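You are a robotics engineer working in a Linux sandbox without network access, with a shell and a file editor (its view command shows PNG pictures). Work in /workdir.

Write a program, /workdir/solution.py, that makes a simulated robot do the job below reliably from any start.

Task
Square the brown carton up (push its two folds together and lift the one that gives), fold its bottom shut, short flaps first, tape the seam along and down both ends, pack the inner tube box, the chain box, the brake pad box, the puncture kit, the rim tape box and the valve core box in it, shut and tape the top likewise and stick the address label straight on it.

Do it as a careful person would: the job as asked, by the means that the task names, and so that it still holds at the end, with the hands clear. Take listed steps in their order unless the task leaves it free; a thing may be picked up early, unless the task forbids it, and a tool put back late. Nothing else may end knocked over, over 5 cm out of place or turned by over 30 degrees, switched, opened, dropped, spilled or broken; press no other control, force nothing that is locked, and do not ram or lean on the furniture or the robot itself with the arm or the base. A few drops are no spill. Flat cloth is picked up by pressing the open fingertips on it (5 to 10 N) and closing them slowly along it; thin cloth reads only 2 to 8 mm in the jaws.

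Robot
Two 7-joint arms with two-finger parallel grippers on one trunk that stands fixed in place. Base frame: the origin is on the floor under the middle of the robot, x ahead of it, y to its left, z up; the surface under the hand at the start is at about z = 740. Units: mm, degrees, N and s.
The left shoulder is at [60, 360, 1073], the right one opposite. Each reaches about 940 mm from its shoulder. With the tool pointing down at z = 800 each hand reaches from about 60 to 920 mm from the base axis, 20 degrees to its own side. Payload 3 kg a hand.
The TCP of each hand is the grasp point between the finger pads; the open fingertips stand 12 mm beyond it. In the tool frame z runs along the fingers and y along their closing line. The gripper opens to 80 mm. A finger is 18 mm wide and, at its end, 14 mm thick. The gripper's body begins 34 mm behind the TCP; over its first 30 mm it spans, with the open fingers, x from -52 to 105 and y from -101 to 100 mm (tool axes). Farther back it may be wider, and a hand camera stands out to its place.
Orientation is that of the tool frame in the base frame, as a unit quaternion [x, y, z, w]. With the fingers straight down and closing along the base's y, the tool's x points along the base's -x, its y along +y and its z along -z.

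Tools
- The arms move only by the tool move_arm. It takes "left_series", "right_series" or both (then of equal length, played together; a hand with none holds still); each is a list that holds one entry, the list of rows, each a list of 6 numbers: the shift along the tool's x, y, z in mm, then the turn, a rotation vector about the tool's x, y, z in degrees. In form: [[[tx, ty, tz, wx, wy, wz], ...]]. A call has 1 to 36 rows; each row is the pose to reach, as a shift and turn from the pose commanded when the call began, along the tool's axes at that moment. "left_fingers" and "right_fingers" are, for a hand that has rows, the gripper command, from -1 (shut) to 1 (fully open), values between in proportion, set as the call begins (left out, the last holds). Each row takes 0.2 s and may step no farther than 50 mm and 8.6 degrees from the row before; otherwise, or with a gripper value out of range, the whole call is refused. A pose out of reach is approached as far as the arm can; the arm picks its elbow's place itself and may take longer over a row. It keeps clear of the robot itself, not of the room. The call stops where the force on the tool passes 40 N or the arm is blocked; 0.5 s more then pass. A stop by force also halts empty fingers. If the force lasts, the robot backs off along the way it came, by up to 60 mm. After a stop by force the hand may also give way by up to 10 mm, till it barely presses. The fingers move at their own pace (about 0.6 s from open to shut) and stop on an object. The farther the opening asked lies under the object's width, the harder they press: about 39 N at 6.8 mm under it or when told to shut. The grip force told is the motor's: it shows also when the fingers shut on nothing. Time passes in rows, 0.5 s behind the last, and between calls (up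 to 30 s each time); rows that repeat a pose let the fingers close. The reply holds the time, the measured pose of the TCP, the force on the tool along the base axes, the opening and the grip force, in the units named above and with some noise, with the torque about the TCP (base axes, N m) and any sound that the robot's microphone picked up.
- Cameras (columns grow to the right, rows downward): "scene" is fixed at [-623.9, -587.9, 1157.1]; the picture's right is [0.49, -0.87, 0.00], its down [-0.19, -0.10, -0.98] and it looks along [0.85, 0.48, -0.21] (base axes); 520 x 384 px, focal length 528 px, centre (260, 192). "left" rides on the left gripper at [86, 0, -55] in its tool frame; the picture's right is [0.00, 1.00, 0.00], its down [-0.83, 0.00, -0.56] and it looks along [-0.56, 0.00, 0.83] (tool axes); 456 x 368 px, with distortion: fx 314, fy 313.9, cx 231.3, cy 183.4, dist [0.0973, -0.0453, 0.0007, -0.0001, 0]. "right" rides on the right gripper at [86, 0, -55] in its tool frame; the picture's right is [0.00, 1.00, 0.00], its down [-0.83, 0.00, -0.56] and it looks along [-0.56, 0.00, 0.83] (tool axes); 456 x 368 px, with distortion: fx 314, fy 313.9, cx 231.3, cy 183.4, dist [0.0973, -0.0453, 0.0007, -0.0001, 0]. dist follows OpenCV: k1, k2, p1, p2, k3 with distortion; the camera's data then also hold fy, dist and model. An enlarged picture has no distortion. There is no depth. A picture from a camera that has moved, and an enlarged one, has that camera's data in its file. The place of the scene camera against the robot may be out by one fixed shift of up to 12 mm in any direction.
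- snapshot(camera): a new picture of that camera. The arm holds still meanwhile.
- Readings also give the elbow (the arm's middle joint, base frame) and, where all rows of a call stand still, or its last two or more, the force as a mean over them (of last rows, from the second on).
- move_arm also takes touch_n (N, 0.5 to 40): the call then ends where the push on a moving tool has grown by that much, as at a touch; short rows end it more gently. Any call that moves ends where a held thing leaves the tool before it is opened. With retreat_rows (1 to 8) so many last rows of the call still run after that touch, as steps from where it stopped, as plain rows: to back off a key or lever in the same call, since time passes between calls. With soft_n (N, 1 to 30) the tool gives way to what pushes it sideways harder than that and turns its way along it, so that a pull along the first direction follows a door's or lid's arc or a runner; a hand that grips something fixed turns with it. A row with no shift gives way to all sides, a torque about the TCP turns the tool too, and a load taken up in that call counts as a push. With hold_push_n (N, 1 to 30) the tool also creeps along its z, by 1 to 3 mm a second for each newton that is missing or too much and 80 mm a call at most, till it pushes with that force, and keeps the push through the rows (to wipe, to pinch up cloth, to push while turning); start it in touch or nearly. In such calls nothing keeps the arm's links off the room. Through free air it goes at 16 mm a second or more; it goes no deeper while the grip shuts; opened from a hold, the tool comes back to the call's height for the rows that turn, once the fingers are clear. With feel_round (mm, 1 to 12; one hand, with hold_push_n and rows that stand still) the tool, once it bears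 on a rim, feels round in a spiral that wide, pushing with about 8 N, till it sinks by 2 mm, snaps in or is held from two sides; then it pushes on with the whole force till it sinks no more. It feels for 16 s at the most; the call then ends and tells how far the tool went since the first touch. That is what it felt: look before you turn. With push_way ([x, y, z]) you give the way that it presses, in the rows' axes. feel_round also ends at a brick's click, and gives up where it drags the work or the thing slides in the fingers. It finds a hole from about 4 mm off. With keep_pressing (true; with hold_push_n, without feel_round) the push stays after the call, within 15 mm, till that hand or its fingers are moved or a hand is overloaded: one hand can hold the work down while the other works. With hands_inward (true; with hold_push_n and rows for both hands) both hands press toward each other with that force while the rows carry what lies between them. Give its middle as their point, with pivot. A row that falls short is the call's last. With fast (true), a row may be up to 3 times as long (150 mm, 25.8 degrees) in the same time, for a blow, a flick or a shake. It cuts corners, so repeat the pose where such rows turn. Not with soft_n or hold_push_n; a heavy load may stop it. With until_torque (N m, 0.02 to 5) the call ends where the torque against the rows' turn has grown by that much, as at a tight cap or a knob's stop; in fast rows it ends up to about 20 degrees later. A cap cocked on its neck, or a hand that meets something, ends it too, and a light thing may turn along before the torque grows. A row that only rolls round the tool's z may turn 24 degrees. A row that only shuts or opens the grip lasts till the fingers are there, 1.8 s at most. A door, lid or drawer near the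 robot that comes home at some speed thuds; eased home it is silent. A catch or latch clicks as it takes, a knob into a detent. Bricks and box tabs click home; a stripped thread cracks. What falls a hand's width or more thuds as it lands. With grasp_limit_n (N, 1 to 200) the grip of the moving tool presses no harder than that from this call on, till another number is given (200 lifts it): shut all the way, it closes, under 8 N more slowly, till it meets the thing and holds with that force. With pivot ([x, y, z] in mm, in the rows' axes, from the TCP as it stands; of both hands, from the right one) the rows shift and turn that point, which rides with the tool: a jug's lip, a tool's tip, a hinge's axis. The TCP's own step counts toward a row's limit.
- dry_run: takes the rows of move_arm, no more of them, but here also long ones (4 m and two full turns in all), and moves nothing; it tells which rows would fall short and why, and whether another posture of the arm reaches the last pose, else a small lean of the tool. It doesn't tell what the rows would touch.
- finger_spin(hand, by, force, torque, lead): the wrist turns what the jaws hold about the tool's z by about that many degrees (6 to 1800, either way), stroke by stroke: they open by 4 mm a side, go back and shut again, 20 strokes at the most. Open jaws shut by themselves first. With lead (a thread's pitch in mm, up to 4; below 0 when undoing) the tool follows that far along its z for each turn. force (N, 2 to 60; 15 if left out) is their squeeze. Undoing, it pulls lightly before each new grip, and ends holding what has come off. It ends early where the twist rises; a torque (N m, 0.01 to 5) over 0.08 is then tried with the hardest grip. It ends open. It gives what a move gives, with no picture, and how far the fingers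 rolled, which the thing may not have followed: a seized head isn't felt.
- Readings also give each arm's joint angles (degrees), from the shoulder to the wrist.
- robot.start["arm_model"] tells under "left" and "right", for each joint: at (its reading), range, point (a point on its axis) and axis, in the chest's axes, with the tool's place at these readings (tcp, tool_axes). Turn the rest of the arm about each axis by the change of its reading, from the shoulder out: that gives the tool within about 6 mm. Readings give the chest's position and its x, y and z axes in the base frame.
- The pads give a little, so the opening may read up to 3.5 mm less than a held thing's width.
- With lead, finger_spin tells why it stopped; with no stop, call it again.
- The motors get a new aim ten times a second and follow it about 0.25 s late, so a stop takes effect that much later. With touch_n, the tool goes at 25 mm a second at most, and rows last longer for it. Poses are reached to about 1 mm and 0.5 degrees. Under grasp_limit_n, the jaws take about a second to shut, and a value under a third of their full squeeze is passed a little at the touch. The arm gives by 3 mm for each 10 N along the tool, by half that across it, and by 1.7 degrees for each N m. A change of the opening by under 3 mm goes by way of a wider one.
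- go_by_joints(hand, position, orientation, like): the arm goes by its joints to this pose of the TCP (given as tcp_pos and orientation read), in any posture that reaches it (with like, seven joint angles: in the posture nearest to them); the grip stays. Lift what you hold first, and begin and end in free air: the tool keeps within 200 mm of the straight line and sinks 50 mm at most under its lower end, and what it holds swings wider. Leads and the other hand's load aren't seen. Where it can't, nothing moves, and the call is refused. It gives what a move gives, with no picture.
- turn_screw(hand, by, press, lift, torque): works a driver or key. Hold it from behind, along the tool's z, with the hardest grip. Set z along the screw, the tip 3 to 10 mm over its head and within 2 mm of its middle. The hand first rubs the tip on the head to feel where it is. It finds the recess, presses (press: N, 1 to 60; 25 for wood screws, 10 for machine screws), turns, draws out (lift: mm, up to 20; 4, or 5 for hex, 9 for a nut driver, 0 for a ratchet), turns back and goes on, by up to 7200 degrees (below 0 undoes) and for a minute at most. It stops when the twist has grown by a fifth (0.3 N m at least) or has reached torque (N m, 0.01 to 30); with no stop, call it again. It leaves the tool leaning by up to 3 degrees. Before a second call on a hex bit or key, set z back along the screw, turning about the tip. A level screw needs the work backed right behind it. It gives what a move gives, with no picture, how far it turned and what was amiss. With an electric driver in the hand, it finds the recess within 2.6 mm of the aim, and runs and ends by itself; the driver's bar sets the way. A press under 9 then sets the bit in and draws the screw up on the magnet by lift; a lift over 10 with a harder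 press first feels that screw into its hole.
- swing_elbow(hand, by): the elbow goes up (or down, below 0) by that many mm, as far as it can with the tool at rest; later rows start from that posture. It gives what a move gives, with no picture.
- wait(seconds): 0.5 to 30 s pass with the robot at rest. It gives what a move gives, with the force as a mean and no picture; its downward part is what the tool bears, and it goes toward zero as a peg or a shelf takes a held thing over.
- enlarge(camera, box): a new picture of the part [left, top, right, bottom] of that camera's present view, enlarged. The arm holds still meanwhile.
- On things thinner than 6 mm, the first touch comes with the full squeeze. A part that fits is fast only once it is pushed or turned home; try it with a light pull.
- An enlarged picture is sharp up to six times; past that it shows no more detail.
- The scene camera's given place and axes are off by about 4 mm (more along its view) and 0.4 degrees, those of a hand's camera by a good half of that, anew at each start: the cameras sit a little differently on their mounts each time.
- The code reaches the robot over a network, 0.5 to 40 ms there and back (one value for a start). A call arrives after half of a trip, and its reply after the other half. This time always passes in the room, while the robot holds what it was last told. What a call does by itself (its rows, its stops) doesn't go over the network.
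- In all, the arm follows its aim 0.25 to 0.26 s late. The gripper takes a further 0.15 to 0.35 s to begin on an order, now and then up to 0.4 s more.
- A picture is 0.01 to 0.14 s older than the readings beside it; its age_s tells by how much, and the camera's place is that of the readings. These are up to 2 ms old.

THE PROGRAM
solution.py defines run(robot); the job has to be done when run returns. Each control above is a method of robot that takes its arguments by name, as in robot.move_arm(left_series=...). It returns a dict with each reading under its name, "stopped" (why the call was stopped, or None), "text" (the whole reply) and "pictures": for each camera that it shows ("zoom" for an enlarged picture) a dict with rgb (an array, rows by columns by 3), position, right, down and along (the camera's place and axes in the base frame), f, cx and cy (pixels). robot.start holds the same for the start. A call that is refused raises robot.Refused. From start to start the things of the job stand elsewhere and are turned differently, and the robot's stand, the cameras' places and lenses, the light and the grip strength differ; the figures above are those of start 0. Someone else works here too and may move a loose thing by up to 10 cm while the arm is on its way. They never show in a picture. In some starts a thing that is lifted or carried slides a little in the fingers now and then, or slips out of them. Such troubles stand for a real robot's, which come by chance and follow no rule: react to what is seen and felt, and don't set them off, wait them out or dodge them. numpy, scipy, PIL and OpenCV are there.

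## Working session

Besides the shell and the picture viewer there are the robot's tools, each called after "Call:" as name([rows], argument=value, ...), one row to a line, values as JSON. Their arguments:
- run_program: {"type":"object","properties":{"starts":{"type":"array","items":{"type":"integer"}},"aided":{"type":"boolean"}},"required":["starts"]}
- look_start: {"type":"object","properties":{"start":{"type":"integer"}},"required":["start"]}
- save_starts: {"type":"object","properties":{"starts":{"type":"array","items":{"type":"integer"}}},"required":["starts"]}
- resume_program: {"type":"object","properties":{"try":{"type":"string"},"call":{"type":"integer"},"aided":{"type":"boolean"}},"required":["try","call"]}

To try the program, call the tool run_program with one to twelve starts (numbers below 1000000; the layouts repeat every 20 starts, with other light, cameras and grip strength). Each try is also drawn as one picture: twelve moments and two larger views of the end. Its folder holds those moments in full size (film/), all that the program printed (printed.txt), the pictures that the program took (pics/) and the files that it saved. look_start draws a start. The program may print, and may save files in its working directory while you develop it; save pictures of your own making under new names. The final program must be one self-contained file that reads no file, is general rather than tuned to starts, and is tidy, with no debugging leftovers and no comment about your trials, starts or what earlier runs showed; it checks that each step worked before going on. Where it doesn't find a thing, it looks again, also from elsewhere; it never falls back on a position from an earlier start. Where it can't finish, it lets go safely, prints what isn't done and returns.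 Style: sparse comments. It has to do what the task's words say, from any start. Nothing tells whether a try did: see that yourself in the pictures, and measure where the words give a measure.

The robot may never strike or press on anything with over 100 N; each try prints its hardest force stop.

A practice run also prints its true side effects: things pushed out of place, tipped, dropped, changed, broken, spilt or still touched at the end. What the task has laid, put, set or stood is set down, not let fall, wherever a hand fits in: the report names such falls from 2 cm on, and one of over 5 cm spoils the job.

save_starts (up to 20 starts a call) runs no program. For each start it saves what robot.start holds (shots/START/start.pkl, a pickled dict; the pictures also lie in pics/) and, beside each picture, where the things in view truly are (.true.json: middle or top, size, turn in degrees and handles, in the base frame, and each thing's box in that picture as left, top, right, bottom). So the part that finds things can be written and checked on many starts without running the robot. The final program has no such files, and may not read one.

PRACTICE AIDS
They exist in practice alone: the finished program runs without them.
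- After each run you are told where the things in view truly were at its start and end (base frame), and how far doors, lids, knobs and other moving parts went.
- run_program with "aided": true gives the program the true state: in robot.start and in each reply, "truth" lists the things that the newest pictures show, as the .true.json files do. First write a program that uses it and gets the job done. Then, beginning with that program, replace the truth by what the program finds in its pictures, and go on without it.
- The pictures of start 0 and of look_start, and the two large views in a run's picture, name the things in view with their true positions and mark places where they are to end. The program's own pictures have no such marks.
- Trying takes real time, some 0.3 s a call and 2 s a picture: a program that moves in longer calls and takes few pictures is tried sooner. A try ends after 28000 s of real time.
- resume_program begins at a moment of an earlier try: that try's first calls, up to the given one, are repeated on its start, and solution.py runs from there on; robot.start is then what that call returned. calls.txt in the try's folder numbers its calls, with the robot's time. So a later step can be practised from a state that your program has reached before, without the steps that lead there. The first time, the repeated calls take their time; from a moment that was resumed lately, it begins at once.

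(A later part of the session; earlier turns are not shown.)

Call:
run_program(starts=[468,476,478,471,472,475,479,470,462,465,469,474])

```text
start 468: the program ran to its end; ended at 766 s after 449 calls; force stops 0; side effects: none; picture: runs/098_start468/film.png
truly, at the start (base frame, mm): brown carton middle [573.0, 200.0, 742.0], turned -90.0 degrees; inner tube box middle [611.0, 465.0, 761.0], turned 97.0 degrees; brown carton inside top [528.0, 200.0, 818.0], turned -90.0 degrees; chain box middle [498.0, 470.0, 754.0], turned 3.0 degrees; brake pad box middle [804.0, 486.0, 755.0], turned -163.0 degrees; puncture kit middle [757.0, 402.0, 751.0], turned -172.0 degrees; rim tape box middle [759.0, 306.0, 752.0], turned 70.0 degrees; valve core box middle [705.0, 512.0, 752.0], turned 98.0 degrees; address label middle [573.0, -310.0, 815.0], turned -90.0 degrees; brown carton back top flap middle [662.0, 50.0, 751.0], turned to 0.0 degrees (shut 90.0, open 0.0); brown carton back wall middle [573.0, 50.0, 751.0], turned to 178.0 degrees (shut 90.0, open 0.0); red tape gun middle [602.0, -155.0, 769.0], turned 0.0 degrees; brown carton back bottom flap middle [484.0, 50.0, 751.0], turned to 0.0 degrees (shut 90.0, open 0.0); brown carton right bottom flap middle [488.0, 15.0, 744.0], turned to -0.0 degrees (shut 90.0, open 0.0); brown carton front top flap middle [662.0, 200.0, 742.0], turned to 0.0 degrees (shut 90.0, open 0.0); brown carton left top flap middle [658.0, 235.0, 748.0], turned to 0.0 degrees (shut 90.0, open 0.0)
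truly, at the end (base frame, mm): brown carton middle [540.0, 60.0, 792.0], turned -162.0 degrees; address label middle [536.0, 107.0, 845.0], turned -73.0 degrees; brown carton front top flap middle [528.0, 96.0, 843.0], turned to 90.1 degrees (shut 90.0, open 0.0); brown carton back top flap middle [505.0, 170.0, 843.0], turned to 90.1 degrees (shut 90.0, open 0.0); brown carton left top flap middle [587.0, 155.0, 839.0], turned to 89.8 degrees (shut 90.0, open 0.0); brown carton right top flap middle [446.0, 111.0, 839.0], turned to 89.8 degrees (shut 90.0, open 0.0); brown carton back wall middle [493.0, 206.0, 792.0], turned to 90.2 degrees (shut 90.0, open 0.0); brown carton left wall middle [623.0, 167.0, 792.0], turned to 89.8 degrees (shut 90.0, open 0.0); brown carton right wall middle [410.0, 99.0, 792.0], turned to 89.8 degrees (shut 90.0, open 0.0); red tape gun middle [604.0, -168.0, 769.0], turned -3.0 degrees; brown carton back bottom flap middle [505.0, 170.0, 742.0], turned to 90.0 degrees (shut 90.0, open 0.0); label feeder middle [599.0, -310.0, 777.0], turned -90.0 degrees
truly, parts that move: brown carton back top flap turns from 90 (shut) to 0 (open) degrees: 0 at the start, -117.4 to 90.3 on the way, 90.1 at the end; brown carton back wall turns from 90 (shut) to 0 (open) degrees: 178 at the start, 48.2 to 178 on the way, 90.2 at the end; brown carton back bottom flap turns from 90 (shut) to 0 (open) degrees: 0 at the start, 0 to 90 on the way, 90 at the end; brown carton right bottom flap turns from 90 (shut) to 0 (open) degrees: -0 at the start, -0 to 161.1 on the way, 89.7 at the end; brown carton front top flap turns from 90 (shut) to 0 (open) degrees: 0 at the start, -118.4 to 90.5 on the way, 90.1 at the end; brown carton left top flap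 turns from 90 (shut) to 0 (open) degrees: 0 at the start, -125.7 to 138 on the way, 89.8 at the end; brown carton left bottom flap turns from 90 (shut) to 0 (open) degrees: 0 at the start, 0 to 159.9 on the way, 89.7 at the end; brown carton front bottom flap turns from 90 (shut) to 0 (open) degrees: 0 at the start, 0 to 90.3 on the way, 90 at the end

start 476: the program ran to its end; ended at 771 s after 462 calls; force stops 0; side effects: none; picture: runs/098_start476/film.png
truly, at the start (base frame, mm): brown carton middle [614.0, 18.0, 742.0], turned -92.0 degrees; inner tube box middle [579.0, 225.0, 761.0], turned 163.0 degrees; brown carton inside top [570.0, 20.0, 818.0], turned -92.0 degrees; chain box middle [540.0, 366.0, 754.0], turned -18.0 degrees; brake pad box middle [724.0, 203.0, 755.0], turned -64.0 degrees; puncture kit middle [638.0, 343.0, 751.0], turned 93.0 degrees; rim tape box middle [803.0, 113.0, 752.0], turned -85.0 degrees; valve core box middle [830.0, 219.0, 752.0], turned 37.0 degrees; address label middle [647.0, -467.0, 815.0], turned -96.0 degrees; brown carton back wall middle [609.0, -132.0, 751.0], turned to 178.0 degrees (shut 90.0, open 0.0); brown carton back top flap middle [697.0, -135.0, 751.0], turned to 0.0 degrees (shut 90.0, open 0.0); brown carton back bottom flap middle [520.0, -128.0, 751.0], turned to 0.0 degrees (shut 90.0, open 0.0); brown carton left bottom flap middle [531.0, 57.0, 748.0], turned to 0.0 degrees (shut 90.0, open 0.0); red tape gun middle [664.0, -303.0, 769.0], turned -5.0 degrees; brown carton left wall middle [616.0, 53.0, 748.0], turned to 2.0 degrees (shut 90.0, open 0.0); brown carton front top flap middle [703.0, 15.0, 742.0], turned to 0.0 degrees (shut 90.0, open 0.0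)
truly, at the end (base frame, mm): brown carton middle [586.0, -91.0, 792.0], turned -163.0 degrees; address label middle [585.0, -45.0, 845.0], turned -74.0 degrees; brown carton front top flap middle [575.0, -54.0, 843.0], turned to 90.2 degrees (shut 90.0, open 0.0); brown carton back top flap middle [552.0, 20.0, 843.0], turned to 90.1 degrees (shut 90.0, open 0.0); brown carton left top flap middle [634.0, 4.0, 839.0], turned to 89.9 degrees (shut 90.0, open 0.0); brown carton right top flap middle [493.0, -39.0, 839.0], turned to 89.9 degrees (shut 90.0, open 0.0); brown carton back wall middle [541.0, 56.0, 792.0], turned to 90.1 degrees (shut 90.0, open 0.0); brown carton left wall middle [670.0, 16.0, 792.0], turned to 89.9 degrees (shut 90.0, open 0.0); brown carton right wall middle [457.0, -50.0, 792.0], turned to 89.9 degrees (shut 90.0, open 0.0); red tape gun middle [660.0, -315.0, 769.0], turned -8.0 degrees; brown carton back bottom flap middle [552.0, 20.0, 742.0], turned to 90.0 degrees (shut 90.0, open 0.0)
truly, parts that move: brown carton back wall turns from 90 (shut) to 0 (open) degrees: 178 at the start, 45 to 178 on the way, 90.1 at the end; brown carton back top flap turns from 90 (shut) to 0 (open) degrees: 0 at the start, -117.7 to 90.3 on the way, 90.1 at the end; brown carton back bottom flap turns from 90 (shut) to 0 (open) degrees: 0 at the start, 0 to 90.3 on the way, 90 at the end; brown carton left bottom flap turns from 90 (shut) to 0 (open) degrees: 0 at the start, 0 to 162.1 on the way, 89.7 at the end; brown carton left wall turns from 90 (shut) to 0 (open) degrees: 2 at the start, 2 to 135 on the way, 89.9 at the end; brown carton front top flap turns from 90 (shut) to 0 (open) degrees: 0 at the start, -116.3 to 90.5 on the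 way, 90.2 at the end; brown carton right bottom flap turns from 90 (shut) to 0 (open) degrees: -0 at the start, -0 to 165 on the way, 89.7 at the end; brown carton right wall turns from 90 (shut) to 0 (open) degrees: 2 at the start, 2 to 91 on the way, 89.9 at the end

start 478: the program ran to its end; ended at 779 s after 463 calls; force stops 1, the hardest at 40 N; side effects: none; picture: runs/098_start478/film.png
truly, at the start (base frame, mm): brown carton middle [606.0, 203.0, 742.0], turned -79.0 degrees; inner tube box middle [784.0, 269.0, 761.0], turned -107.0 degrees; brown carton inside top [562.0, 194.0, 818.0], turned -79.0 degrees; chain box middle [499.0, 507.0, 754.0], turned -104.0 degrees; brake pad box middle [577.0, 378.0, 755.0], turned 142.0 degrees; puncture kit middle [727.0, 404.0, 751.0], turned -47.0 degrees; rim tape box middle [829.0, 399.0, 752.0], turned -122.0 degrees; valve core box middle [726.0, 484.0, 752.0], turned -177.0 degrees; address label middle [505.0, -300.0, 815.0], turned -91.0 degrees; brown carton back bottom flap middle [547.0, 39.0, 751.0], turned to 0.0 degrees (shut 90.0, open 0.0); brown carton back wall middle [634.0, 56.0, 751.0], turned to 178.0 degrees (shut 90.0, open 0.0); brown carton left bottom flap middle [516.0, 221.0, 748.0], turned to 0.0 degrees (shut 90.0, open 0.0); red tape gun middle [632.0, -141.0, 769.0], turned 1.0 degrees; brown carton front bottom flap middle [519.0, 186.0, 742.0], turned to 0.0 degrees (shut 90.0, open 0.0); brown carton back top flap middle [722.0, 72.0, 751.0], turned to 0.0 degrees (shut 90.0, open 0.0); brown carton left wall middle [599.0, 237.0, 748.0], turned to 2.0 degrees (shut 90.0, open 0.0)
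truly, at the end (base frame, mm): brown carton middle [541.0, 60.0, 792.0], turned -164.0 degrees; address label middle [533.0, 104.0, 845.0], turned -74.0 degrees; brown carton front top flap middle [530.0, 97.0, 843.0], turned to 90.2 degrees (shut 90.0, open 0.0); brown carton back top flap middle [505.0, 170.0, 843.0], turned to 90.1 degrees (shut 90.0, open 0.0); brown carton right top flap middle [447.0, 114.0, 839.0], turned to 89.8 degrees (shut 90.0, open 0.0); brown carton left top flap middle [589.0, 153.0, 839.0], turned to 89.8 degrees (shut 90.0, open 0.0); brown carton back wall middle [495.0, 207.0, 792.0], turned to 91.6 degrees (shut 90.0, open 0.0); brown carton right wall middle [410.0, 103.0, 792.0], turned to 88.4 degrees (shut 90.0, open 0.0); brown carton left wall middle [625.0, 164.0, 792.0], turned to 88.4 degrees (shut 90.0, open 0.0); red tape gun middle [629.0, -150.0, 769.0], turned -3.0 degrees; label feeder middle [531.0, -301.0, 777.0], turned -91.0 degrees
truly, parts that move: brown carton back bottom flap turns from 90 (shut) to 0 (open) degrees: 0 at the start, 0 to 90.3 on the way, 90 at the end; brown carton back wall turns from 90 (shut) to 0 (open) degrees: 178 at the start, 45.4 to 178 on the way, 91.6 at the end; brown carton left bottom flap turns from 90 (shut) to 0 (open) degrees: 0 at the start, 0 to 165 on the way, 89.7 at the end; brown carton front bottom flap turns from 90 (shut) to 0 (open) degrees: 0 at the start, 0 to 90.3 on the way, 90 at the end; brown carton back top flap turns from 90 (shut) to 0 (open) degrees: 0 at the start, -116.9 to 90.3 on the way, 90.1 at the end; brown carton left wall turns from 90 (shut) to 0 (open) degrees: 2 at the start, 2 to 134.6 on the way, 88.4 at the end; brown carton left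 top flap turns from 90 (shut) to 0 (open) degrees: 0 at the start, -126.2 to 132.6 on the way, 89.8 at the end; brown carton front top flap turns from 90 (shut) to 0 (open) degrees: 0 at the start, -118.8 to 90.3 on the way, 90.2 at the end
square the carton: stopped in row 19 (left hand): the force on the tool passed its limit at 40 N (the readings are from after the stop); the commanded pose is now the measured one

start 471: the program ran to its end; ended at 767 s after 452 calls; force stops 0; side effects: none; picture: runs/098_start471/film.png
truly, at the start (base frame, mm): brown carton middle [532.0, 92.0, 742.0], turned -84.0 degrees; inner tube box middle [473.0, 282.0, 761.0], turned -176.0 degrees; brown carton inside top [488.0, 88.0, 818.0], turned -84.0 degrees; chain box middle [505.0, 400.0, 754.0], turned -157.0 degrees; brake pad box middle [812.0, 355.0, 755.0], turned 7.0 degrees; puncture kit middle [708.0, 306.0, 751.0], turned 72.0 degrees; rim tape box middle [617.0, 313.0, 752.0], turned 52.0 degrees; valve core box middle [719.0, 132.0, 752.0], turned 26.0 degrees; address label middle [559.0, -399.0, 815.0], turned -88.0 degrees; brown carton back wall middle [547.0, -57.0, 751.0], turned to 178.0 degrees (shut 90.0, open 0.0); brown carton back top flap middle [635.0, -49.0, 751.0], turned to 0.0 degrees (shut 90.0, open 0.0); brown carton back bottom flap middle [458.0, -66.0, 751.0], turned to 0.0 degrees (shut 90.0, open 0.0); red tape gun middle [640.0, -254.0, 769.0], turned -1.0 degrees; brown carton front top flap middle [621.0, 100.0, 742.0], turned to 0.0 degrees (shut 90.0, open 0.0); brown carton left wall middle [529.0, 127.0, 748.0], turned to 2.0 degrees (shut 90.0, open 0.0); brown carton left top flap middle [614.0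, 135.0, 748.0], turned to 0.0 degrees (shut 90.0, open 0.0)
truly, at the end (base frame, mm): brown carton middle [564.0, 17.0, 792.0], turned -164.0 degrees; address label middle [559.0, 58.0, 845.0], turned -75.0 degrees; brown carton back top flap middle [529.0, 127.0, 843.0], turned to 90.2 degrees (shut 90.0, open 0.0); brown carton front top flap middle [553.0, 53.0, 843.0], turned to 90.2 degrees (shut 90.0, open 0.0); brown carton left top flap middle [612.0, 110.0, 839.0], turned to 89.9 degrees (shut 90.0, open 0.0); brown carton right top flap middle [470.0, 70.0, 839.0], turned to 89.9 degrees (shut 90.0, open 0.0); brown carton back wall middle [518.0, 164.0, 792.0], turned to 91.0 degrees (shut 90.0, open 0.0); brown carton left wall middle [648.0, 122.0, 792.0], turned to 89.0 degrees (shut 90.0, open 0.0); brown carton right wall middle [434.0, 59.0, 792.0], turned to 89.0 degrees (shut 90.0, open 0.0); red tape gun middle [645.0, -262.0, 769.0], turned -11.0 degrees
truly, parts that move: brown carton back wall turns from 90 (shut) to 0 (open) degrees: 178 at the start, 45.5 to 178 on the way, 91 at the end; brown carton back top flap turns from 90 (shut) to 0 (open) degrees: 0 at the start, -122.7 to 90.3 on the way, 90.2 at the end; brown carton back bottom flap turns from 90 (shut) to 0 (open) degrees: 0 at the start, 0 to 90.3 on the way, 90 at the end; brown carton front top flap turns from 90 (shut) to 0 (open) degrees: 0 at the start, -112.3 to 90.4 on the way, 90.2 at the end; brown carton left wall turns from 90 (shut) to 0 (open) degrees: 2 at the start, 2 to 134.5 on the way, 89 at the end; brown carton left top flap turns from 90 (shut) to 0 (open) degrees: 0 at the start, -122.6 to 135.3 on the way, 89.9 at the end; brown carton left bottom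 flap turns from 90 (shut) to 0 (open) degrees: 0 at the start, 0 to 160.2 on the way, 89.7 at the end; brown carton right bottom flap turns from 90 (shut) to 0 (open) degrees: -0 at the start, -0 to 164 on the way, 89.7 at the end

start 472: the program ran to its end; ended at 814 s after 473 calls; force stops 0; side effects: none; picture: runs/098_start472/film.png
truly, at the start (base frame, mm): brown carton middle [389.0, 35.0, 742.0], turned -76.0 degrees; inner tube box middle [338.0, 233.0, 761.0], turned -1.0 degrees; brown carton inside top [346.0, 24.0, 818.0], turned -76.0 degrees; chain box middle [337.0, 345.0, 754.0], turned 37.0 degrees; brake pad box middle [599.0, 81.0, 755.0], turned -121.0 degrees; puncture kit middle [481.0, 350.0, 751.0], turned -135.0 degrees; rim tape box middle [460.0, 236.0, 752.0], turned -105.0 degrees; valve core box middle [653.0, 254.0, 752.0], turned 71.0 degrees; address label middle [454.0, -465.0, 815.0], turned -77.0 degrees; leaflet middle [788.0, -58.0, 873.0], turned -91.0 degrees; sprocket spacer middle [553.0, 455.0, 755.0], turned -90.0 degrees; sprocket spacer middle [628.0, 455.0, 755.0], turned -90.0 degrees; spacer rest middle [628.0, 498.0, 747.0], turned -90.0 degrees; sprocket spacer middle [703.0, 455.0, 755.0], turned -90.0 degrees; twelve-tooth sprocket middle [563.0, 540.0, 756.0], turned -90.0 degrees; brown carton back top flap middle [511.0, -90.0, 751.0], turned to 0.0 degrees (shut 90.0, open 0.0)
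truly, at the end (base frame, mm): brown carton middle [491.0, -7.0, 792.0], turned -163.0 degrees; address label middle [485.0, 39.0, 845.0], turned -73.0 degrees; brown carton back top flap middle [454.0, 103.0, 843.0], turned to 90.1 degrees (shut 90.0, open 0.0); brown carton front top flap middle [479.0, 29.0, 843.0], turned to 90.2 degrees (shut 90.0, open 0.0); brown carton left top flap middle [537.0, 87.0, 839.0], turned to 89.9 degrees (shut 90.0, open 0.0); brown carton right top flap middle [396.0, 45.0, 839.0], turned to 89.9 degrees (shut 90.0, open 0.0); brown carton back wall middle [443.0, 139.0, 792.0], turned to 90.9 degrees (shut 90.0, open 0.0); brown carton left wall middle [574.0, 99.0, 792.0], turned to 89.1 degrees (shut 90.0, open 0.0); brown carton right wall middle [360.0, 33.0, 792.0], turned to 89.1 degrees (shut 90.0, open 0.0); red tape gun middle [442.0, -291.0, 769.0], turned -2.0 degrees; sprocket spacer middle [553.0, 455.0, 755.0], turned -90.0 degrees; leaflet middle [792.0, -56.0, 873.0], turned -92.0 degrees; sprocket spacer middle [628.0, 455.0, 755.0], turned -90.0 degrees
truly, parts that move: brown carton back top flap turns from 90 (shut) to 0 (open) degrees: 0 at the start, -114.9 to 90.3 on the way, 90.1 at the end; brown carton back bottom flap turns from 90 (shut) to 0 (open) degrees: 0 at the start, 0 to 90.3 on the way, 90 at the end; brown carton back wall turns from 90 (shut) to 0 (open) degrees: 178 at the start, 45.2 to 178 on the way, 90.9 at the end; brown carton right top flap turns from 90 (shut) to 0 (open) degrees: -0 at the start, -120.1 to 132 on the way, 89.9 at the end; brown carton front top flap turns from 90 (shut) to 0 (open) degrees: 0 at the start, -118 to 90.4 on the way, 90.2 at the end; brown carton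 left top flap turns from 90 (shut) to 0 (open) degrees: 0 at the start, -128.8 to 133.9 on the way, 89.9 at the end; brown carton left wall turns from 90 (shut) to 0 (open) degrees: 2 at the start, 2 to 134.8 on the way, 89.1 at the end; brown carton left bottom flap turns from 90 (shut) to 0 (open) degrees: 0 at the start, 0 to 165.9 on the way, 89.7 at the end
tape the bottom: stopped in row 3 (right hand): the arm was blocked (arm near the robot's body); the commanded pose is now the measured one

start 475: the program ran to its end; ended at 778 s after 456 calls; force stops 0; side effects: none; picture: runs/098_start475/film.png
truly, at the start (base frame, mm): inner tube box middle [499.0, 228.0, 761.0], turned -161.0 degrees; brown carton inside top [381.0, 19.0, 818.0], turned -78.0 degrees; chain box middle [469.0, 378.0, 754.0], turned 1.0 degrees; brake pad box middle [693.0, 265.0, 755.0], turned 96.0 degrees; puncture kit middle [678.0, -1.0, 751.0], turned -36.0 degrees; rim tape box middle [673.0, 110.0, 752.0], turned 51.0 degrees; valve core box middle [617.0, 312.0, 752.0], turned 108.0 degrees; address label middle [402.0, -470.0, 815.0], turned -79.0 degrees; brown carton back top flap middle [543.0, -100.0, 751.0], turned to 0.0 degrees (shut 90.0, open 0.0); sprocket spacer middle [603.0, 455.0, 755.0], turned -90.0 degrees; sprocket spacer middle [678.0, 455.0, 755.0], turned -90.0 degrees; red tape gun middle [472.0, -293.0, 769.0], turned 4.0 degrees; leaflet middle [881.0, -40.0, 873.0], turned -76.0 degrees; brown carton back wall middle [456.0, -118.0, 751.0], turned to 178.0 degrees (shut 90.0, open 0.0); twelve-tooth sprocket middle [613.0, 540.0, 756.0], turned -90.0 degrees; spacer rest middle [678.0, 498.0, 747.0], turned -90.0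 degrees
truly, at the end (base frame, mm): brown carton middle [514.0, 15.0, 792.0], turned -163.0 degrees; address label middle [502.0, 56.0, 845.0], turned -71.0 degrees; brown carton back top flap middle [479.0, 125.0, 843.0], turned to 90.2 degrees (shut 90.0, open 0.0); brown carton front top flap middle [503.0, 51.0, 843.0], turned to 90.2 degrees (shut 90.0, open 0.0); brown carton left top flap middle [562.0, 109.0, 839.0], turned to 89.9 degrees (shut 90.0, open 0.0); brown carton right top flap middle [420.0, 67.0, 839.0], turned to 89.9 degrees (shut 90.0, open 0.0); brown carton back wall middle [468.0, 161.0, 792.0], turned to 90.9 degrees (shut 90.0, open 0.0); brown carton left wall middle [598.0, 121.0, 792.0], turned to 89.1 degrees (shut 90.0, open 0.0); brown carton right wall middle [384.0, 56.0, 792.0], turned to 89.1 degrees (shut 90.0, open 0.0); red tape gun middle [475.0, -301.0, 769.0], turned 3.0 degrees; sprocket spacer middle [603.0, 455.0, 755.0], turned -90.0 degrees; sprocket spacer middle [678.0, 455.0, 755.0], turned -90.0 degrees
truly, parts that move: brown carton back top flap turns from 90 (shut) to 0 (open) degrees: 0 at the start, -117.2 to 90.3 on the way, 90.2 at the end; brown carton back wall turns from 90 (shut) to 0 (open) degrees: 178 at the start, 45.6 to 178 on the way, 90.9 at the end; brown carton back bottom flap turns from 90 (shut) to 0 (open) degrees: 0 at the start, 0 to 90.3 on the way, 90 at the end; brown carton right top flap turns from 90 (shut) to 0 (open) degrees: -0 at the start, -119.7 to 134.7 on the way, 89.9 at the end; brown carton right wall turns from 90 (shut) to 0 (open) degrees: 2 at the start, 2 to 93.5 on the way, 89.1 at the end; brown carton left top flap turns from 90 (shut) to 0 (open) degrees: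 0 at the start, -129.7 to 132.6 on the way, 89.9 at the end; brown carton front top flap turns from 90 (shut) to 0 (open) degrees: 0 at the start, -117.6 to 90.4 on the way, 90.2 at the end; brown carton left wall turns from 90 (shut) to 0 (open) degrees: 2 at the start, 2 to 134.4 on the way, 89.1 at the end

start 479: the program ran to its end; ended at 856 s after 508 calls; force stops 0; side effects: none; picture: runs/098_start479/film.png
truly, at the start (base frame, mm): inner tube box middle [367.0, 181.0, 761.0], turned -21.0 degrees; brown carton inside top [425.0, -18.0, 818.0], turned -74.0 degrees; chain box middle [392.0, 328.0, 754.0], turned -167.0 degrees; brake pad box middle [490.0, 229.0, 755.0], turned -118.0 degrees; puncture kit middle [651.0, 139.0, 751.0], turned 78.0 degrees; rim tape box middle [646.0, 29.0, 752.0], turned 59.0 degrees; valve core box middle [618.0, 270.0, 752.0], turned -134.0 degrees; address label middle [500.0, -518.0, 815.0], turned -85.0 degrees; sprocket spacer middle [603.0, 405.0, 755.0], turned -90.0 degrees; brown carton back wall middle [509.0, -150.0, 751.0], turned to 178.0 degrees (shut 90.0, open 0.0); sprocket spacer middle [678.0, 405.0, 755.0], turned -90.0 degrees; brown carton back bottom flap middle [423.0, -175.0, 751.0], turned to 0.0 degrees (shut 90.0, open 0.0); brown carton right bottom flap middle [437.0, -207.0, 744.0], turned to -0.0 degrees (shut 90.0, open 0.0); brown carton back top flap middle [594.0, -126.0, 751.0], turned to 0.0 degrees (shut 90.0, open 0.0); red tape gun middle [497.0, -330.0, 769.0], turned -9.0 degrees; spacer rest middle [678.0, 448.0, 747.0], turned -90.0 degrees
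truly, at the end (base frame, mm): brown carton middle [514.0, -28.0, 792.0], turned -163.0 degrees; address label middle [509.0, 15.0, 845.0], turned -73.0 degrees; brown carton back top flap middle [477.0, 81.0, 843.0], turned to 90.2 degrees (shut 90.0, open 0.0); brown carton front top flap middle [502.0, 8.0, 843.0], turned to 90.2 degrees (shut 90.0, open 0.0); brown carton left top flap middle [560.0, 66.0, 839.0], turned to 89.9 degrees (shut 90.0, open 0.0); brown carton right top flap middle [419.0, 23.0, 839.0], turned to 89.9 degrees (shut 90.0, open 0.0); brown carton back wall middle [466.0, 118.0, 792.0], turned to 90.9 degrees (shut 90.0, open 0.0); brown carton left wall middle [596.0, 78.0, 792.0], turned to 89.1 degrees (shut 90.0, open 0.0); brown carton right wall middle [383.0, 11.0, 792.0], turned to 89.1 degrees (shut 90.0, open 0.0); red tape gun middle [497.0, -329.0, 769.0], turned -9.0 degrees; sprocket spacer middle [603.0, 405.0, 755.0], turned -90.0 degrees; sprocket spacer middle [678.0, 405.0, 755.0], turned -90.0 degrees
truly, parts that move: brown carton back wall turns from 90 (shut) to 0 (open) degrees: 178 at the start, 46.2 to 178 on the way, 90.9 at the end; brown carton back bottom flap turns from 90 (shut) to 0 (open) degrees: 0 at the start, 0 to 90.3 on the way, 90 at the end; brown carton right bottom flap turns from 90 (shut) to 0 (open) degrees: -0 at the start, -0 to 165.1 on the way, 89.7 at the end; brown carton back top flap turns from 90 (shut) to 0 (open) degrees: 0 at the start, -117.8 to 90.3 on the way, 90.2 at the end; brown carton left top flap turns from 90 (shut) to 0 (open) degrees: 0 at the start, -128.9 to 136 on the way, 89.9 at the end; brown carton front top flap turns from 90 (shut) to 0 (open) degrees: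 0 at the start, -116.5 to 90.5 on the way, 90.2 at the end; brown carton left wall turns from 90 (shut) to 0 (open) degrees: 2 at the start, 2 to 133.8 on the way, 89.1 at the end; brown carton left bottom flap turns from 90 (shut) to 0 (open) degrees: 0 at the start, 0 to 163.8 on the way, 89.7 at the end
tape the bottom: stopped in row 9 (right hand): the held thing left the tool; the commanded pose is now the measured one
pack the puncture kit: stopped in row 8 (left hand): the held thing left the tool; the commanded pose is now the measured one

start 470: the program ran to its end; ended at 845 s after 498 calls; force stops 1, the hardest at 44 N; side effects: none; picture: runs/098_start470/film.png
truly, at the start (base frame, mm): brown carton middle [517.0, 92.0, 742.0], turned -87.0 degrees; inner tube box middle [454.0, 287.0, 761.0], turned 22.0 degrees; brown carton inside top [473.0, 89.0, 818.0], turned -87.0 degrees; chain box middle [464.0, 405.0, 754.0], turned 116.0 degrees; brake pad box middle [618.0, 280.0, 755.0], turned -121.0 degrees; puncture kit middle [743.0, 306.0, 751.0], turned 57.0 degrees; rim tape box middle [691.0, 190.0, 752.0], turned -67.0 degrees; valve core box middle [562.0, 428.0, 752.0], turned 51.0 degrees; address label middle [471.0, -412.0, 815.0], turned -84.0 degrees; brown carton back wall middle [526.0, -58.0, 751.0], turned to 178.0 degrees (shut 90.0, open 0.0); brown carton right wall middle [528.0, -93.0, 744.0], turned to 2.0 degrees (shut 90.0, open 0.0); red tape gun middle [570.0, -232.0, 769.0], turned -10.0 degrees; brown carton back top flap middle [614.0, -53.0, 751.0], turned to 0.0 degrees (shut 90.0, open 0.0); brown carton right bottom flap middle [443.0, -98.0, 744.0], turned to -0.0 degrees (shut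 90.0, open 0.0); brown carton back bottom flap middle [437.0, -63.0, 751.0], turned to 0.0 degrees (shut 90.0, open 0.0); brown carton front top flap middle [606.0, 97.0, 742.0], turned to 0.0 degrees (shut 90.0, open 0.0)
truly, at the end (base frame, mm): brown carton middle [542.0, 61.0, 792.0], turned -163.0 degrees; address label middle [534.0, 103.0, 845.0], turned -71.0 degrees; brown carton back top flap middle [506.0, 171.0, 843.0], turned to 90.2 degrees (shut 90.0, open 0.0); brown carton front top flap middle [531.0, 98.0, 843.0], turned to 90.2 degrees (shut 90.0, open 0.0); brown carton left top flap middle [589.0, 156.0, 839.0], turned to 89.9 degrees (shut 90.0, open 0.0); brown carton right top flap middle [448.0, 113.0, 839.0], turned to 89.9 degrees (shut 90.0, open 0.0); brown carton back wall middle [494.0, 207.0, 792.0], turned to 90.8 degrees (shut 90.0, open 0.0); brown carton left wall middle [625.0, 168.0, 792.0], turned to 89.2 degrees (shut 90.0, open 0.0); brown carton right wall middle [411.0, 101.0, 792.0], turned to 89.2 degrees (shut 90.0, open 0.0); red tape gun middle [580.0, -233.0, 769.0], turned -11.0 degrees; sprocket spacer middle [653.0, 505.0, 755.0], turned -90.0 degrees
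truly, parts that move: brown carton back wall turns from 90 (shut) to 0 (open) degrees: 178 at the start, 46.7 to 178 on the way, 90.8 at the end; brown carton right wall turns from 90 (shut) to 0 (open) degrees: 2 at the start, 2 to 133.3 on the way, 89.2 at the end; brown carton back top flap turns from 90 (shut) to 0 (open) degrees: 0 at the start, -116.4 to 90.3 on the way, 90.2 at the end; brown carton right bottom flap turns from 90 (shut) to 0 (open) degrees: -0 at the start, -0 to 155.2 on the way, 89.7 at the end; brown carton back bottom flap turns from 90 (shut) to 0 (open) degrees: 0 at the start, 0 to 90.3 on the way, 90 at the end; brown carton front top flap turns from 90 (shut) to 0 (open) degrees: 0 at the start, -114.1 to 90.3 on the way, 90.2 at the end; brown carton left bottom flap turns from 90 (shut) to 0 (open) degrees: 0 at the start, 0 to 169.5 on the way, 89.7 at the end; brown carton left top flap turns from 90 (shut) to 0 (open) degrees: 0 at the start, -125.7 to 120.5 on the way, 89.9 at the end
fold the long bottom flaps: stopped in row 8 (left hand): the force on the tool passed its limit at 44 N (the readings are from after the stop); the commanded pose is now the measured one
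pack the rim tape box: stopped in row 12 (left hand): the held thing left the tool; the commanded pose is now the measured one

start 462: the program ran to its end; ended at 786 s after 460 calls; force stops 0; side effects: none; picture: runs/098_start462/film.png
truly, at the start (base frame, mm): brown carton middle [423.0, 100.0, 742.0], turned -90.0 degrees; inner tube box middle [420.0, 412.0, 761.0], turned 117.0 degrees; brown carton inside top [378.0, 100.0, 818.0], turned -90.0 degrees; chain box middle [314.0, 415.0, 754.0], turned 84.0 degrees; brake pad box middle [600.0, 31.0, 755.0], turned -131.0 degrees; puncture kit middle [638.0, 167.0, 751.0], turned -103.0 degrees; rim tape box middle [671.0, 353.0, 752.0], turned 76.0 degrees; valve core box middle [512.0, 381.0, 752.0], turned -127.0 degrees; address label middle [423.0, -410.0, 815.0], turned -90.0 degrees; brown carton back wall middle [423.0, -50.0, 751.0], turned to 178.0 degrees (shut 90.0, open 0.0); brown carton back bottom flap middle [334.0, -50.0, 751.0], turned to 0.0 degrees (shut 90.0, open 0.0); sprocket spacer middle [553.0, 505.0, 755.0], turned -90.0 degrees; brown carton back top flap middle [512.0, -50.0, 751.0], turned to 0.0 degrees (shut 90.0, open 0.0); sprocket spacer middle [628.0, 505.0, 755.0], turned -90.0 degrees; brown carton left wall middle [423.0, 135.0, 748.0], turned to 2.0 degrees (shut 90.0, open 0.0); brown carton left top flap middle [508.0, 135.0, 748.0], turned to 0.0 degrees (shut 90.0, open 0.0)
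truly, at the end (base frame, mm): brown carton middle [490.0, 36.0, 792.0], turned -165.0 degrees; address label middle [488.0, 77.0, 845.0], turned -74.0 degrees; brown carton back top flap middle [454.0, 146.0, 843.0], turned to 90.1 degrees (shut 90.0, open 0.0); brown carton front top flap middle [480.0, 73.0, 843.0], turned to 90.2 degrees (shut 90.0, open 0.0); brown carton left top flap middle [538.0, 127.0, 839.0], turned to 89.9 degrees (shut 90.0, open 0.0); brown carton right top flap middle [395.0, 91.0, 839.0], turned to 89.9 degrees (shut 90.0, open 0.0); brown carton back wall middle [444.0, 182.0, 792.0], turned to 92.3 degrees (shut 90.0, open 0.0); brown carton left wall middle [575.0, 139.0, 792.0], turned to 87.7 degrees (shut 90.0, open 0.0); brown carton right wall middle [359.0, 80.0, 792.0], turned to 87.7 degrees (shut 90.0, open 0.0); brown carton back bottom flap middle [454.0, 146.0, 742.0], turned to 90.0 degrees (shut 90.0, open 0.0); red tape gun middle [448.0, -268.0, 769.0], turned -5.0 degrees; sprocket spacer middle [553.0, 505.0, 755.0], turned -90.0 degrees; leaflet middle [790.0, 25.0, 873.0], turned -90.0 degrees; sprocket spacer middle [628.0, 505.0, 755.0], turned -90.0 degrees
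truly, parts that move: brown carton back wall turns from 90 (shut) to 0 (open) degrees: 178 at the start, 45 to 178 on the way, 92.3 at the end; brown carton back bottom flap turns from 90 (shut) to 0 (open) degrees: 0 at the start, 0 to 90 on the way, 90 at the end; brown carton back top flap turns from 90 (shut) to 0 (open) degrees: 0 at the start, -116.4 to 90.3 on the way, 90.1 at the end; brown carton left wall turns from 90 (shut) to 0 (open) degrees: 2 at the start, 2 to 135 on the way, 87.7 at the end; brown carton left top flap turns from 90 (shut) to 0 (open) degrees: 0 at the start, -121.4 to 127.3 on the way, 89.9 at the end; brown carton left bottom flap turns from 90 (shut) to 0 (open) degrees: 0 at the start, 0 to 167.2 on the way, 89.7 at the end; brown carton right top flap turns from 90 (shut) to 0 (open) degrees: -0 at the start, -134.1 to 137.8 on the way, 89.9 at the end; brown carton front top flap turns from 90 (shut) to 0 (open) degrees: 0 at the start, -115.9 to 90.4 on the way, 90.2 at the end

start 465: the program ran to its end; ended at 827 s after 482 calls; force stops 0; side effects: none; picture: runs/098_start465/film.png
truly, at the start (base frame, mm): inner tube box middle [412.0, 304.0, 761.0], turned 0.0 degrees; brown carton inside top [623.0, 91.0, 818.0], turned 175.0 degrees; chain box middle [429.0, 430.0, 754.0], turned -27.0 degrees; brake pad box middle [334.0, 416.0, 755.0], turned -89.0 degrees; puncture kit middle [533.0, 291.0, 751.0], turned -79.0 degrees; rim tape box middle [613.0, 366.0, 752.0], turned -67.0 degrees; valve core box middle [750.0, 275.0, 752.0], turned 67.0 degrees; address label middle [434.0, -405.0, 815.0], turned -102.0 degrees; sprocket spacer middle [603.0, 505.0, 755.0], turned -90.0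 degrees; brown carton back bottom flap middle [477.0, 147.0, 751.0], turned to 0.0 degrees (shut 90.0, open 0.0); brown carton right bottom flap middle [442.0, 146.0, 744.0], turned to -0.0 degrees (shut 90.0, open 0.0); sprocket spacer middle [678.0, 505.0, 755.0], turned -90.0 degrees; red tape gun middle [490.0, -250.0, 769.0], turned 1.0 degrees; brown carton back top flap middle [463.0, -30.0, 751.0], turned to 0.0 degrees (shut 90.0, open 0.0); brown carton front top flap middle [612.0, -42.0, 742.0], turned to 0.0 degrees (shut 90.0, open 0.0); brown carton left top flap middle [647.0, -41.0, 748.0], turned to 0.0 degrees (shut 90.0, open 0.0)
truly, at the end (base frame, mm): brown carton middle [560.0, 38.0, 792.0], turned -163.0 degrees; address label middle [556.0, 79.0, 845.0], turned -73.0 degrees; brown carton front top flap middle [549.0, 74.0, 843.0], turned to 90.1 degrees (shut 90.0, open 0.0); brown carton back top flap middle [522.0, 147.0, 843.0], turned to 90.1 degrees (shut 90.0, open 0.0); brown carton right top flap middle [465.0, 90.0, 839.0], turned to 89.8 degrees (shut 90.0, open 0.0); brown carton left top flap middle [606.0, 132.0, 839.0], turned to 89.8 degrees (shut 90.0, open 0.0); brown carton back wall middle [510.0, 183.0, 792.0], turned to 91.6 degrees (shut 90.0, open 0.0); brown carton right wall middle [428.0, 77.0, 792.0], turned to 88.4 degrees (shut 90.0, open 0.0); brown carton left wall middle [642.0, 144.0, 792.0], turned to 88.4 degrees (shut 90.0, open 0.0); brown carton back bottom flap middle [522.0, 147.0, 742.0], turned to 90.0 degrees (shut 90.0, open 0.0); red tape gun middle [492.0, -261.0, 769.0], turned -8.0 degrees; sprocket spacer middle [603.0, 505.0, 755.0], turned -90.0 degrees; leaflet middle [872.0, -9.0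, 873.0], turned -85.0 degrees; sprocket spacer middle [678.0, 505.0, 755.0], turned -90.0 degrees
truly, parts that move: brown carton back bottom flap turns from 90 (shut) to 0 (open) degrees: 0 at the start, 0 to 90 on the way, 90 at the end; brown carton right bottom flap turns from 90 (shut) to 0 (open) degrees: -0 at the start, -0 to 164.9 on the way, 89.7 at the end; brown carton back top flap turns from 90 (shut) to 0 (open) degrees: 0 at the start, -119.8 to 90.3 on the way, 90.1 at the end; brown carton front top flap turns from 90 (shut) to 0 (open) degrees: 0 at the start, -117.6 to 90.3 on the way, 90.1 at the end; brown carton left top flap turns from 90 (shut) to 0 (open) degrees: 0 at the start, -120.3 to 130 on the way, 89.8 at the end; brown carton front bottom flap turns from 90 (shut) to 0 (open) degrees: 0 at the start, 0 to 90.1 on the way, 90 at the end; brown carton left bottom flap turns from 90 (shut) to 0 (open) degrees: 0 at the start, 0 to 159.5 on the way, 89.7 at the end; brown carton back wall turns from 90 (shut) to 0 (open) degrees: 178 at the start, 46 to 178 on the way, 91.6 at the end
pack the valve core box: stopped in row 9 (left hand): the held thing left the tool; the commanded pose is now the measured one

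start 469: the program ran to its end; ended at 763 s after 453 calls; force stops 0; side effects: none; picture: runs/098_start469/film.png
truly, at the start (base frame, mm): brown carton middle [548.0, 39.0, 742.0], turned -89.0 degrees; inner tube box middle [458.0, 243.0, 761.0], turned 160.0 degrees; brown carton inside top [503.0, 38.0, 818.0], turned -89.0 degrees; chain box middle [603.0, 344.0, 754.0], turned 57.0 degrees; brake pad box middle [655.0, 219.0, 755.0], turned -19.0 degrees; puncture kit middle [722.0, 103.0, 751.0], turned 87.0 degrees; rim tape box middle [502.0, 363.0, 752.0], turned 92.0 degrees; valve core box middle [706.0, 355.0, 752.0], turned 22.0 degrees; address label middle [607.0, -446.0, 815.0], turned -95.0 degrees; brown carton back wall middle [551.0, -111.0, 751.0], turned to 178.0 degrees (shut 90.0, open 0.0); brown carton right wall middle [552.0, -146.0, 744.0], turned to 2.0 degrees (shut 90.0, open 0.0); brown carton back top flap middle [640.0, -109.0, 751.0], turned to 0.0 degrees (shut 90.0, open 0.0); brown carton back bottom flap middle [462.0, -113.0, 751.0], turned to 0.0 degrees (shut 90.0, open 0.0); brown carton right bottom flap middle [467.0, -148.0, 744.0], turned to -0.0 degrees (shut 90.0, open 0.0); red tape gun middle [606.0, -285.0, 769.0], turned 6.0 degrees; brown carton front top flap middle [637.0, 41.0, 742.0], turned to 0.0 degrees (shut 90.0, open 0.0)
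truly, at the end (base frame, mm): brown carton middle [584.0, -5.0, 792.0], turned -162.0 degrees; address label middle [574.0, 37.0, 845.0], turned -72.0 degrees; brown carton back top flap middle [547.0, 104.0, 843.0], turned to 90.2 degrees (shut 90.0, open 0.0); brown carton front top flap middle [572.0, 31.0, 843.0], turned to 90.2 degrees (shut 90.0, open 0.0); brown carton left top flap middle [630.0, 90.0, 839.0], turned to 89.9 degrees (shut 90.0, open 0.0); brown carton right top flap middle [489.0, 46.0, 839.0], turned to 89.9 degrees (shut 90.0, open 0.0); brown carton back wall middle [536.0, 141.0, 792.0], turned to 90.7 degrees (shut 90.0, open 0.0); brown carton left wall middle [666.0, 102.0, 792.0], turned to 89.3 degrees (shut 90.0, open 0.0); brown carton right wall middle [453.0, 34.0, 792.0], turned to 89.3 degrees (shut 90.0, open 0.0); red tape gun middle [609.0, -298.0, 769.0], turned 6.0 degrees; sprocket spacer middle [653.0, 455.0, 755.0], turned -90.0 degrees; leaflet middle [875.0, 20.0, 873.0], turned -90.0 degrees; sprocket spacer middle [728.0, 455.0, 755.0], turned -90.0 degrees
truly, parts that move: brown carton back wall turns from 90 (shut) to 0 (open) degrees: 178 at the start, 46.3 to 178 on the way, 90.7 at the end; brown carton right wall turns from 90 (shut) to 0 (open) degrees: 2 at the start, 2 to 133.7 on the way, 89.3 at the end; brown carton back top flap turns from 90 (shut) to 0 (open) degrees: 0 at the start, -113 to 90.3 on the way, 90.2 at the end; brown carton back bottom flap turns from 90 (shut) to 0 (open) degrees: 0 at the start, 0 to 90.3 on the way, 90 at the end; brown carton right bottom flap turns from 90 (shut) to 0 (open) degrees: -0 at the start, -0 to 163.1 on the way, 89.7 at the end; brown carton front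 top flap turns from 90 (shut) to 0 (open) degrees: 0 at the start, -122.6 to 90.3 on the way, 90.2 at the end; brown carton left wall turns from 90 (shut) to 0 (open) degrees: 2 at the start, 2 to 133.7 on the way, 89.3 at the end; brown carton left bottom flap turns from 90 (shut) to 0 (open) degrees: 0 at the start, 0 to 165.6 on the way, 89.7 at the end

start 474: the program ran to its end; ended at 816 s after 482 calls; force stops 0; side effects: none; picture: runs/098_start474/film.png
truly, at the start (base frame, mm): inner tube box middle [407.0, 175.0, 761.0], turned -11.0 degrees; brown carton inside top [381.0, -29.0, 818.0], turned -77.0 degrees; chain box middle [387.0, 321.0, 754.0], turned 130.0 degrees; brake pad box middle [624.0, 62.0, 755.0], turned 67.0 degrees; puncture kit middle [565.0, 217.0, 751.0], turned -171.0 degrees; rim tape box middle [662.0, 174.0, 752.0], turned 118.0 degrees; valve core box middle [661.0, 323.0, 752.0], turned -150.0 degrees; address label middle [473.0, -501.0, 815.0], turned -103.0 degrees; sprocket spacer middle [603.0, 405.0, 755.0], turned -90.0 degrees; red tape gun middle [518.0, -326.0, 769.0], turned 10.0 degrees; brown carton back top flap middle [544.0, -145.0, 751.0], turned to 0.0 degrees (shut 90.0, open 0.0); sprocket spacer middle [678.0, 405.0, 755.0], turned -90.0 degrees; brown carton back wall middle [458.0, -165.0, 751.0], turned to 178.0 degrees (shut 90.0, open 0.0); brown carton right wall middle [466.0, -199.0, 744.0], turned to 2.0 degrees (shut 90.0, open 0.0); brown carton left top flap middle [499.0, 35.0, 748.0], turned to 0.0 degrees (shut 90.0, open 0.0); twelve-tooth sprocket middle [613.0, 490.0, 756.0], turned -90.0 degrees
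truly, at the end (base frame, mm): brown carton middle [493.0, -11.0, 792.0], turned -161.0 degrees; address label middle [480.0, 30.0, 845.0], turned -71.0 degrees; brown carton front top flap middle [481.0, 25.0, 843.0], turned to 90.2 degrees (shut 90.0, open 0.0); brown carton back top flap middle [457.0, 99.0, 843.0], turned to 90.2 degrees (shut 90.0, open 0.0); brown carton right top flap middle [399.0, 38.0, 839.0], turned to 89.9 degrees (shut 90.0, open 0.0); brown carton left top flap middle [539.0, 86.0, 839.0], turned to 89.9 degrees (shut 90.0, open 0.0); brown carton back wall middle [444.0, 135.0, 792.0], turned to 89.9 degrees (shut 90.0, open 0.0); brown carton right wall middle [363.0, 26.0, 792.0], turned to 90.1 degrees (shut 90.0, open 0.0); brown carton left wall middle [575.0, 98.0, 792.0], turned to 90.1 degrees (shut 90.0, open 0.0); red tape gun middle [526.0, -331.0, 769.0], turned 9.0 degrees; sprocket spacer middle [603.0, 405.0, 755.0], turned -90.0 degrees; sprocket spacer middle [678.0, 405.0, 755.0], turned -90.0 degrees
truly, parts that move: brown carton back top flap turns from 90 (shut) to 0 (open) degrees: 0 at the start, -117.4 to 90.3 on the way, 90.2 at the end; brown carton back wall turns from 90 (shut) to 0 (open) degrees: 178 at the start, 46.4 to 178 on the way, 89.9 at the end; brown carton right wall turns from 90 (shut) to 0 (open) degrees: 2 at the start, 2 to 133.6 on the way, 90.1 at the end; brown carton left top flap turns from 90 (shut) to 0 (open) degrees: 0 at the start, -127 to 136.2 on the way, 89.9 at the end; brown carton right bottom flap turns from 90 (shut) to 0 (open) degrees: -0 at the start, -0 to 167.5 on the way, 89.7 at the end; brown carton back bottom flap turns from 90 (shut) to 0 (open) degrees: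 0 at the start, 0 to 90.3 on the way, 90 at the end; brown carton front top flap turns from 90 (shut) to 0 (open) degrees: 0 at the start, -117.9 to 90.4 on the way, 90.2 at the end; brown carton left wall turns from 90 (shut) to 0 (open) degrees: 2 at the start, 2 to 133.6 on the way, 90.1 at the end
pack the puncture kit: stopped in row 14 (left hand): the held thing left the tool; the commanded pose is now the measured one
```

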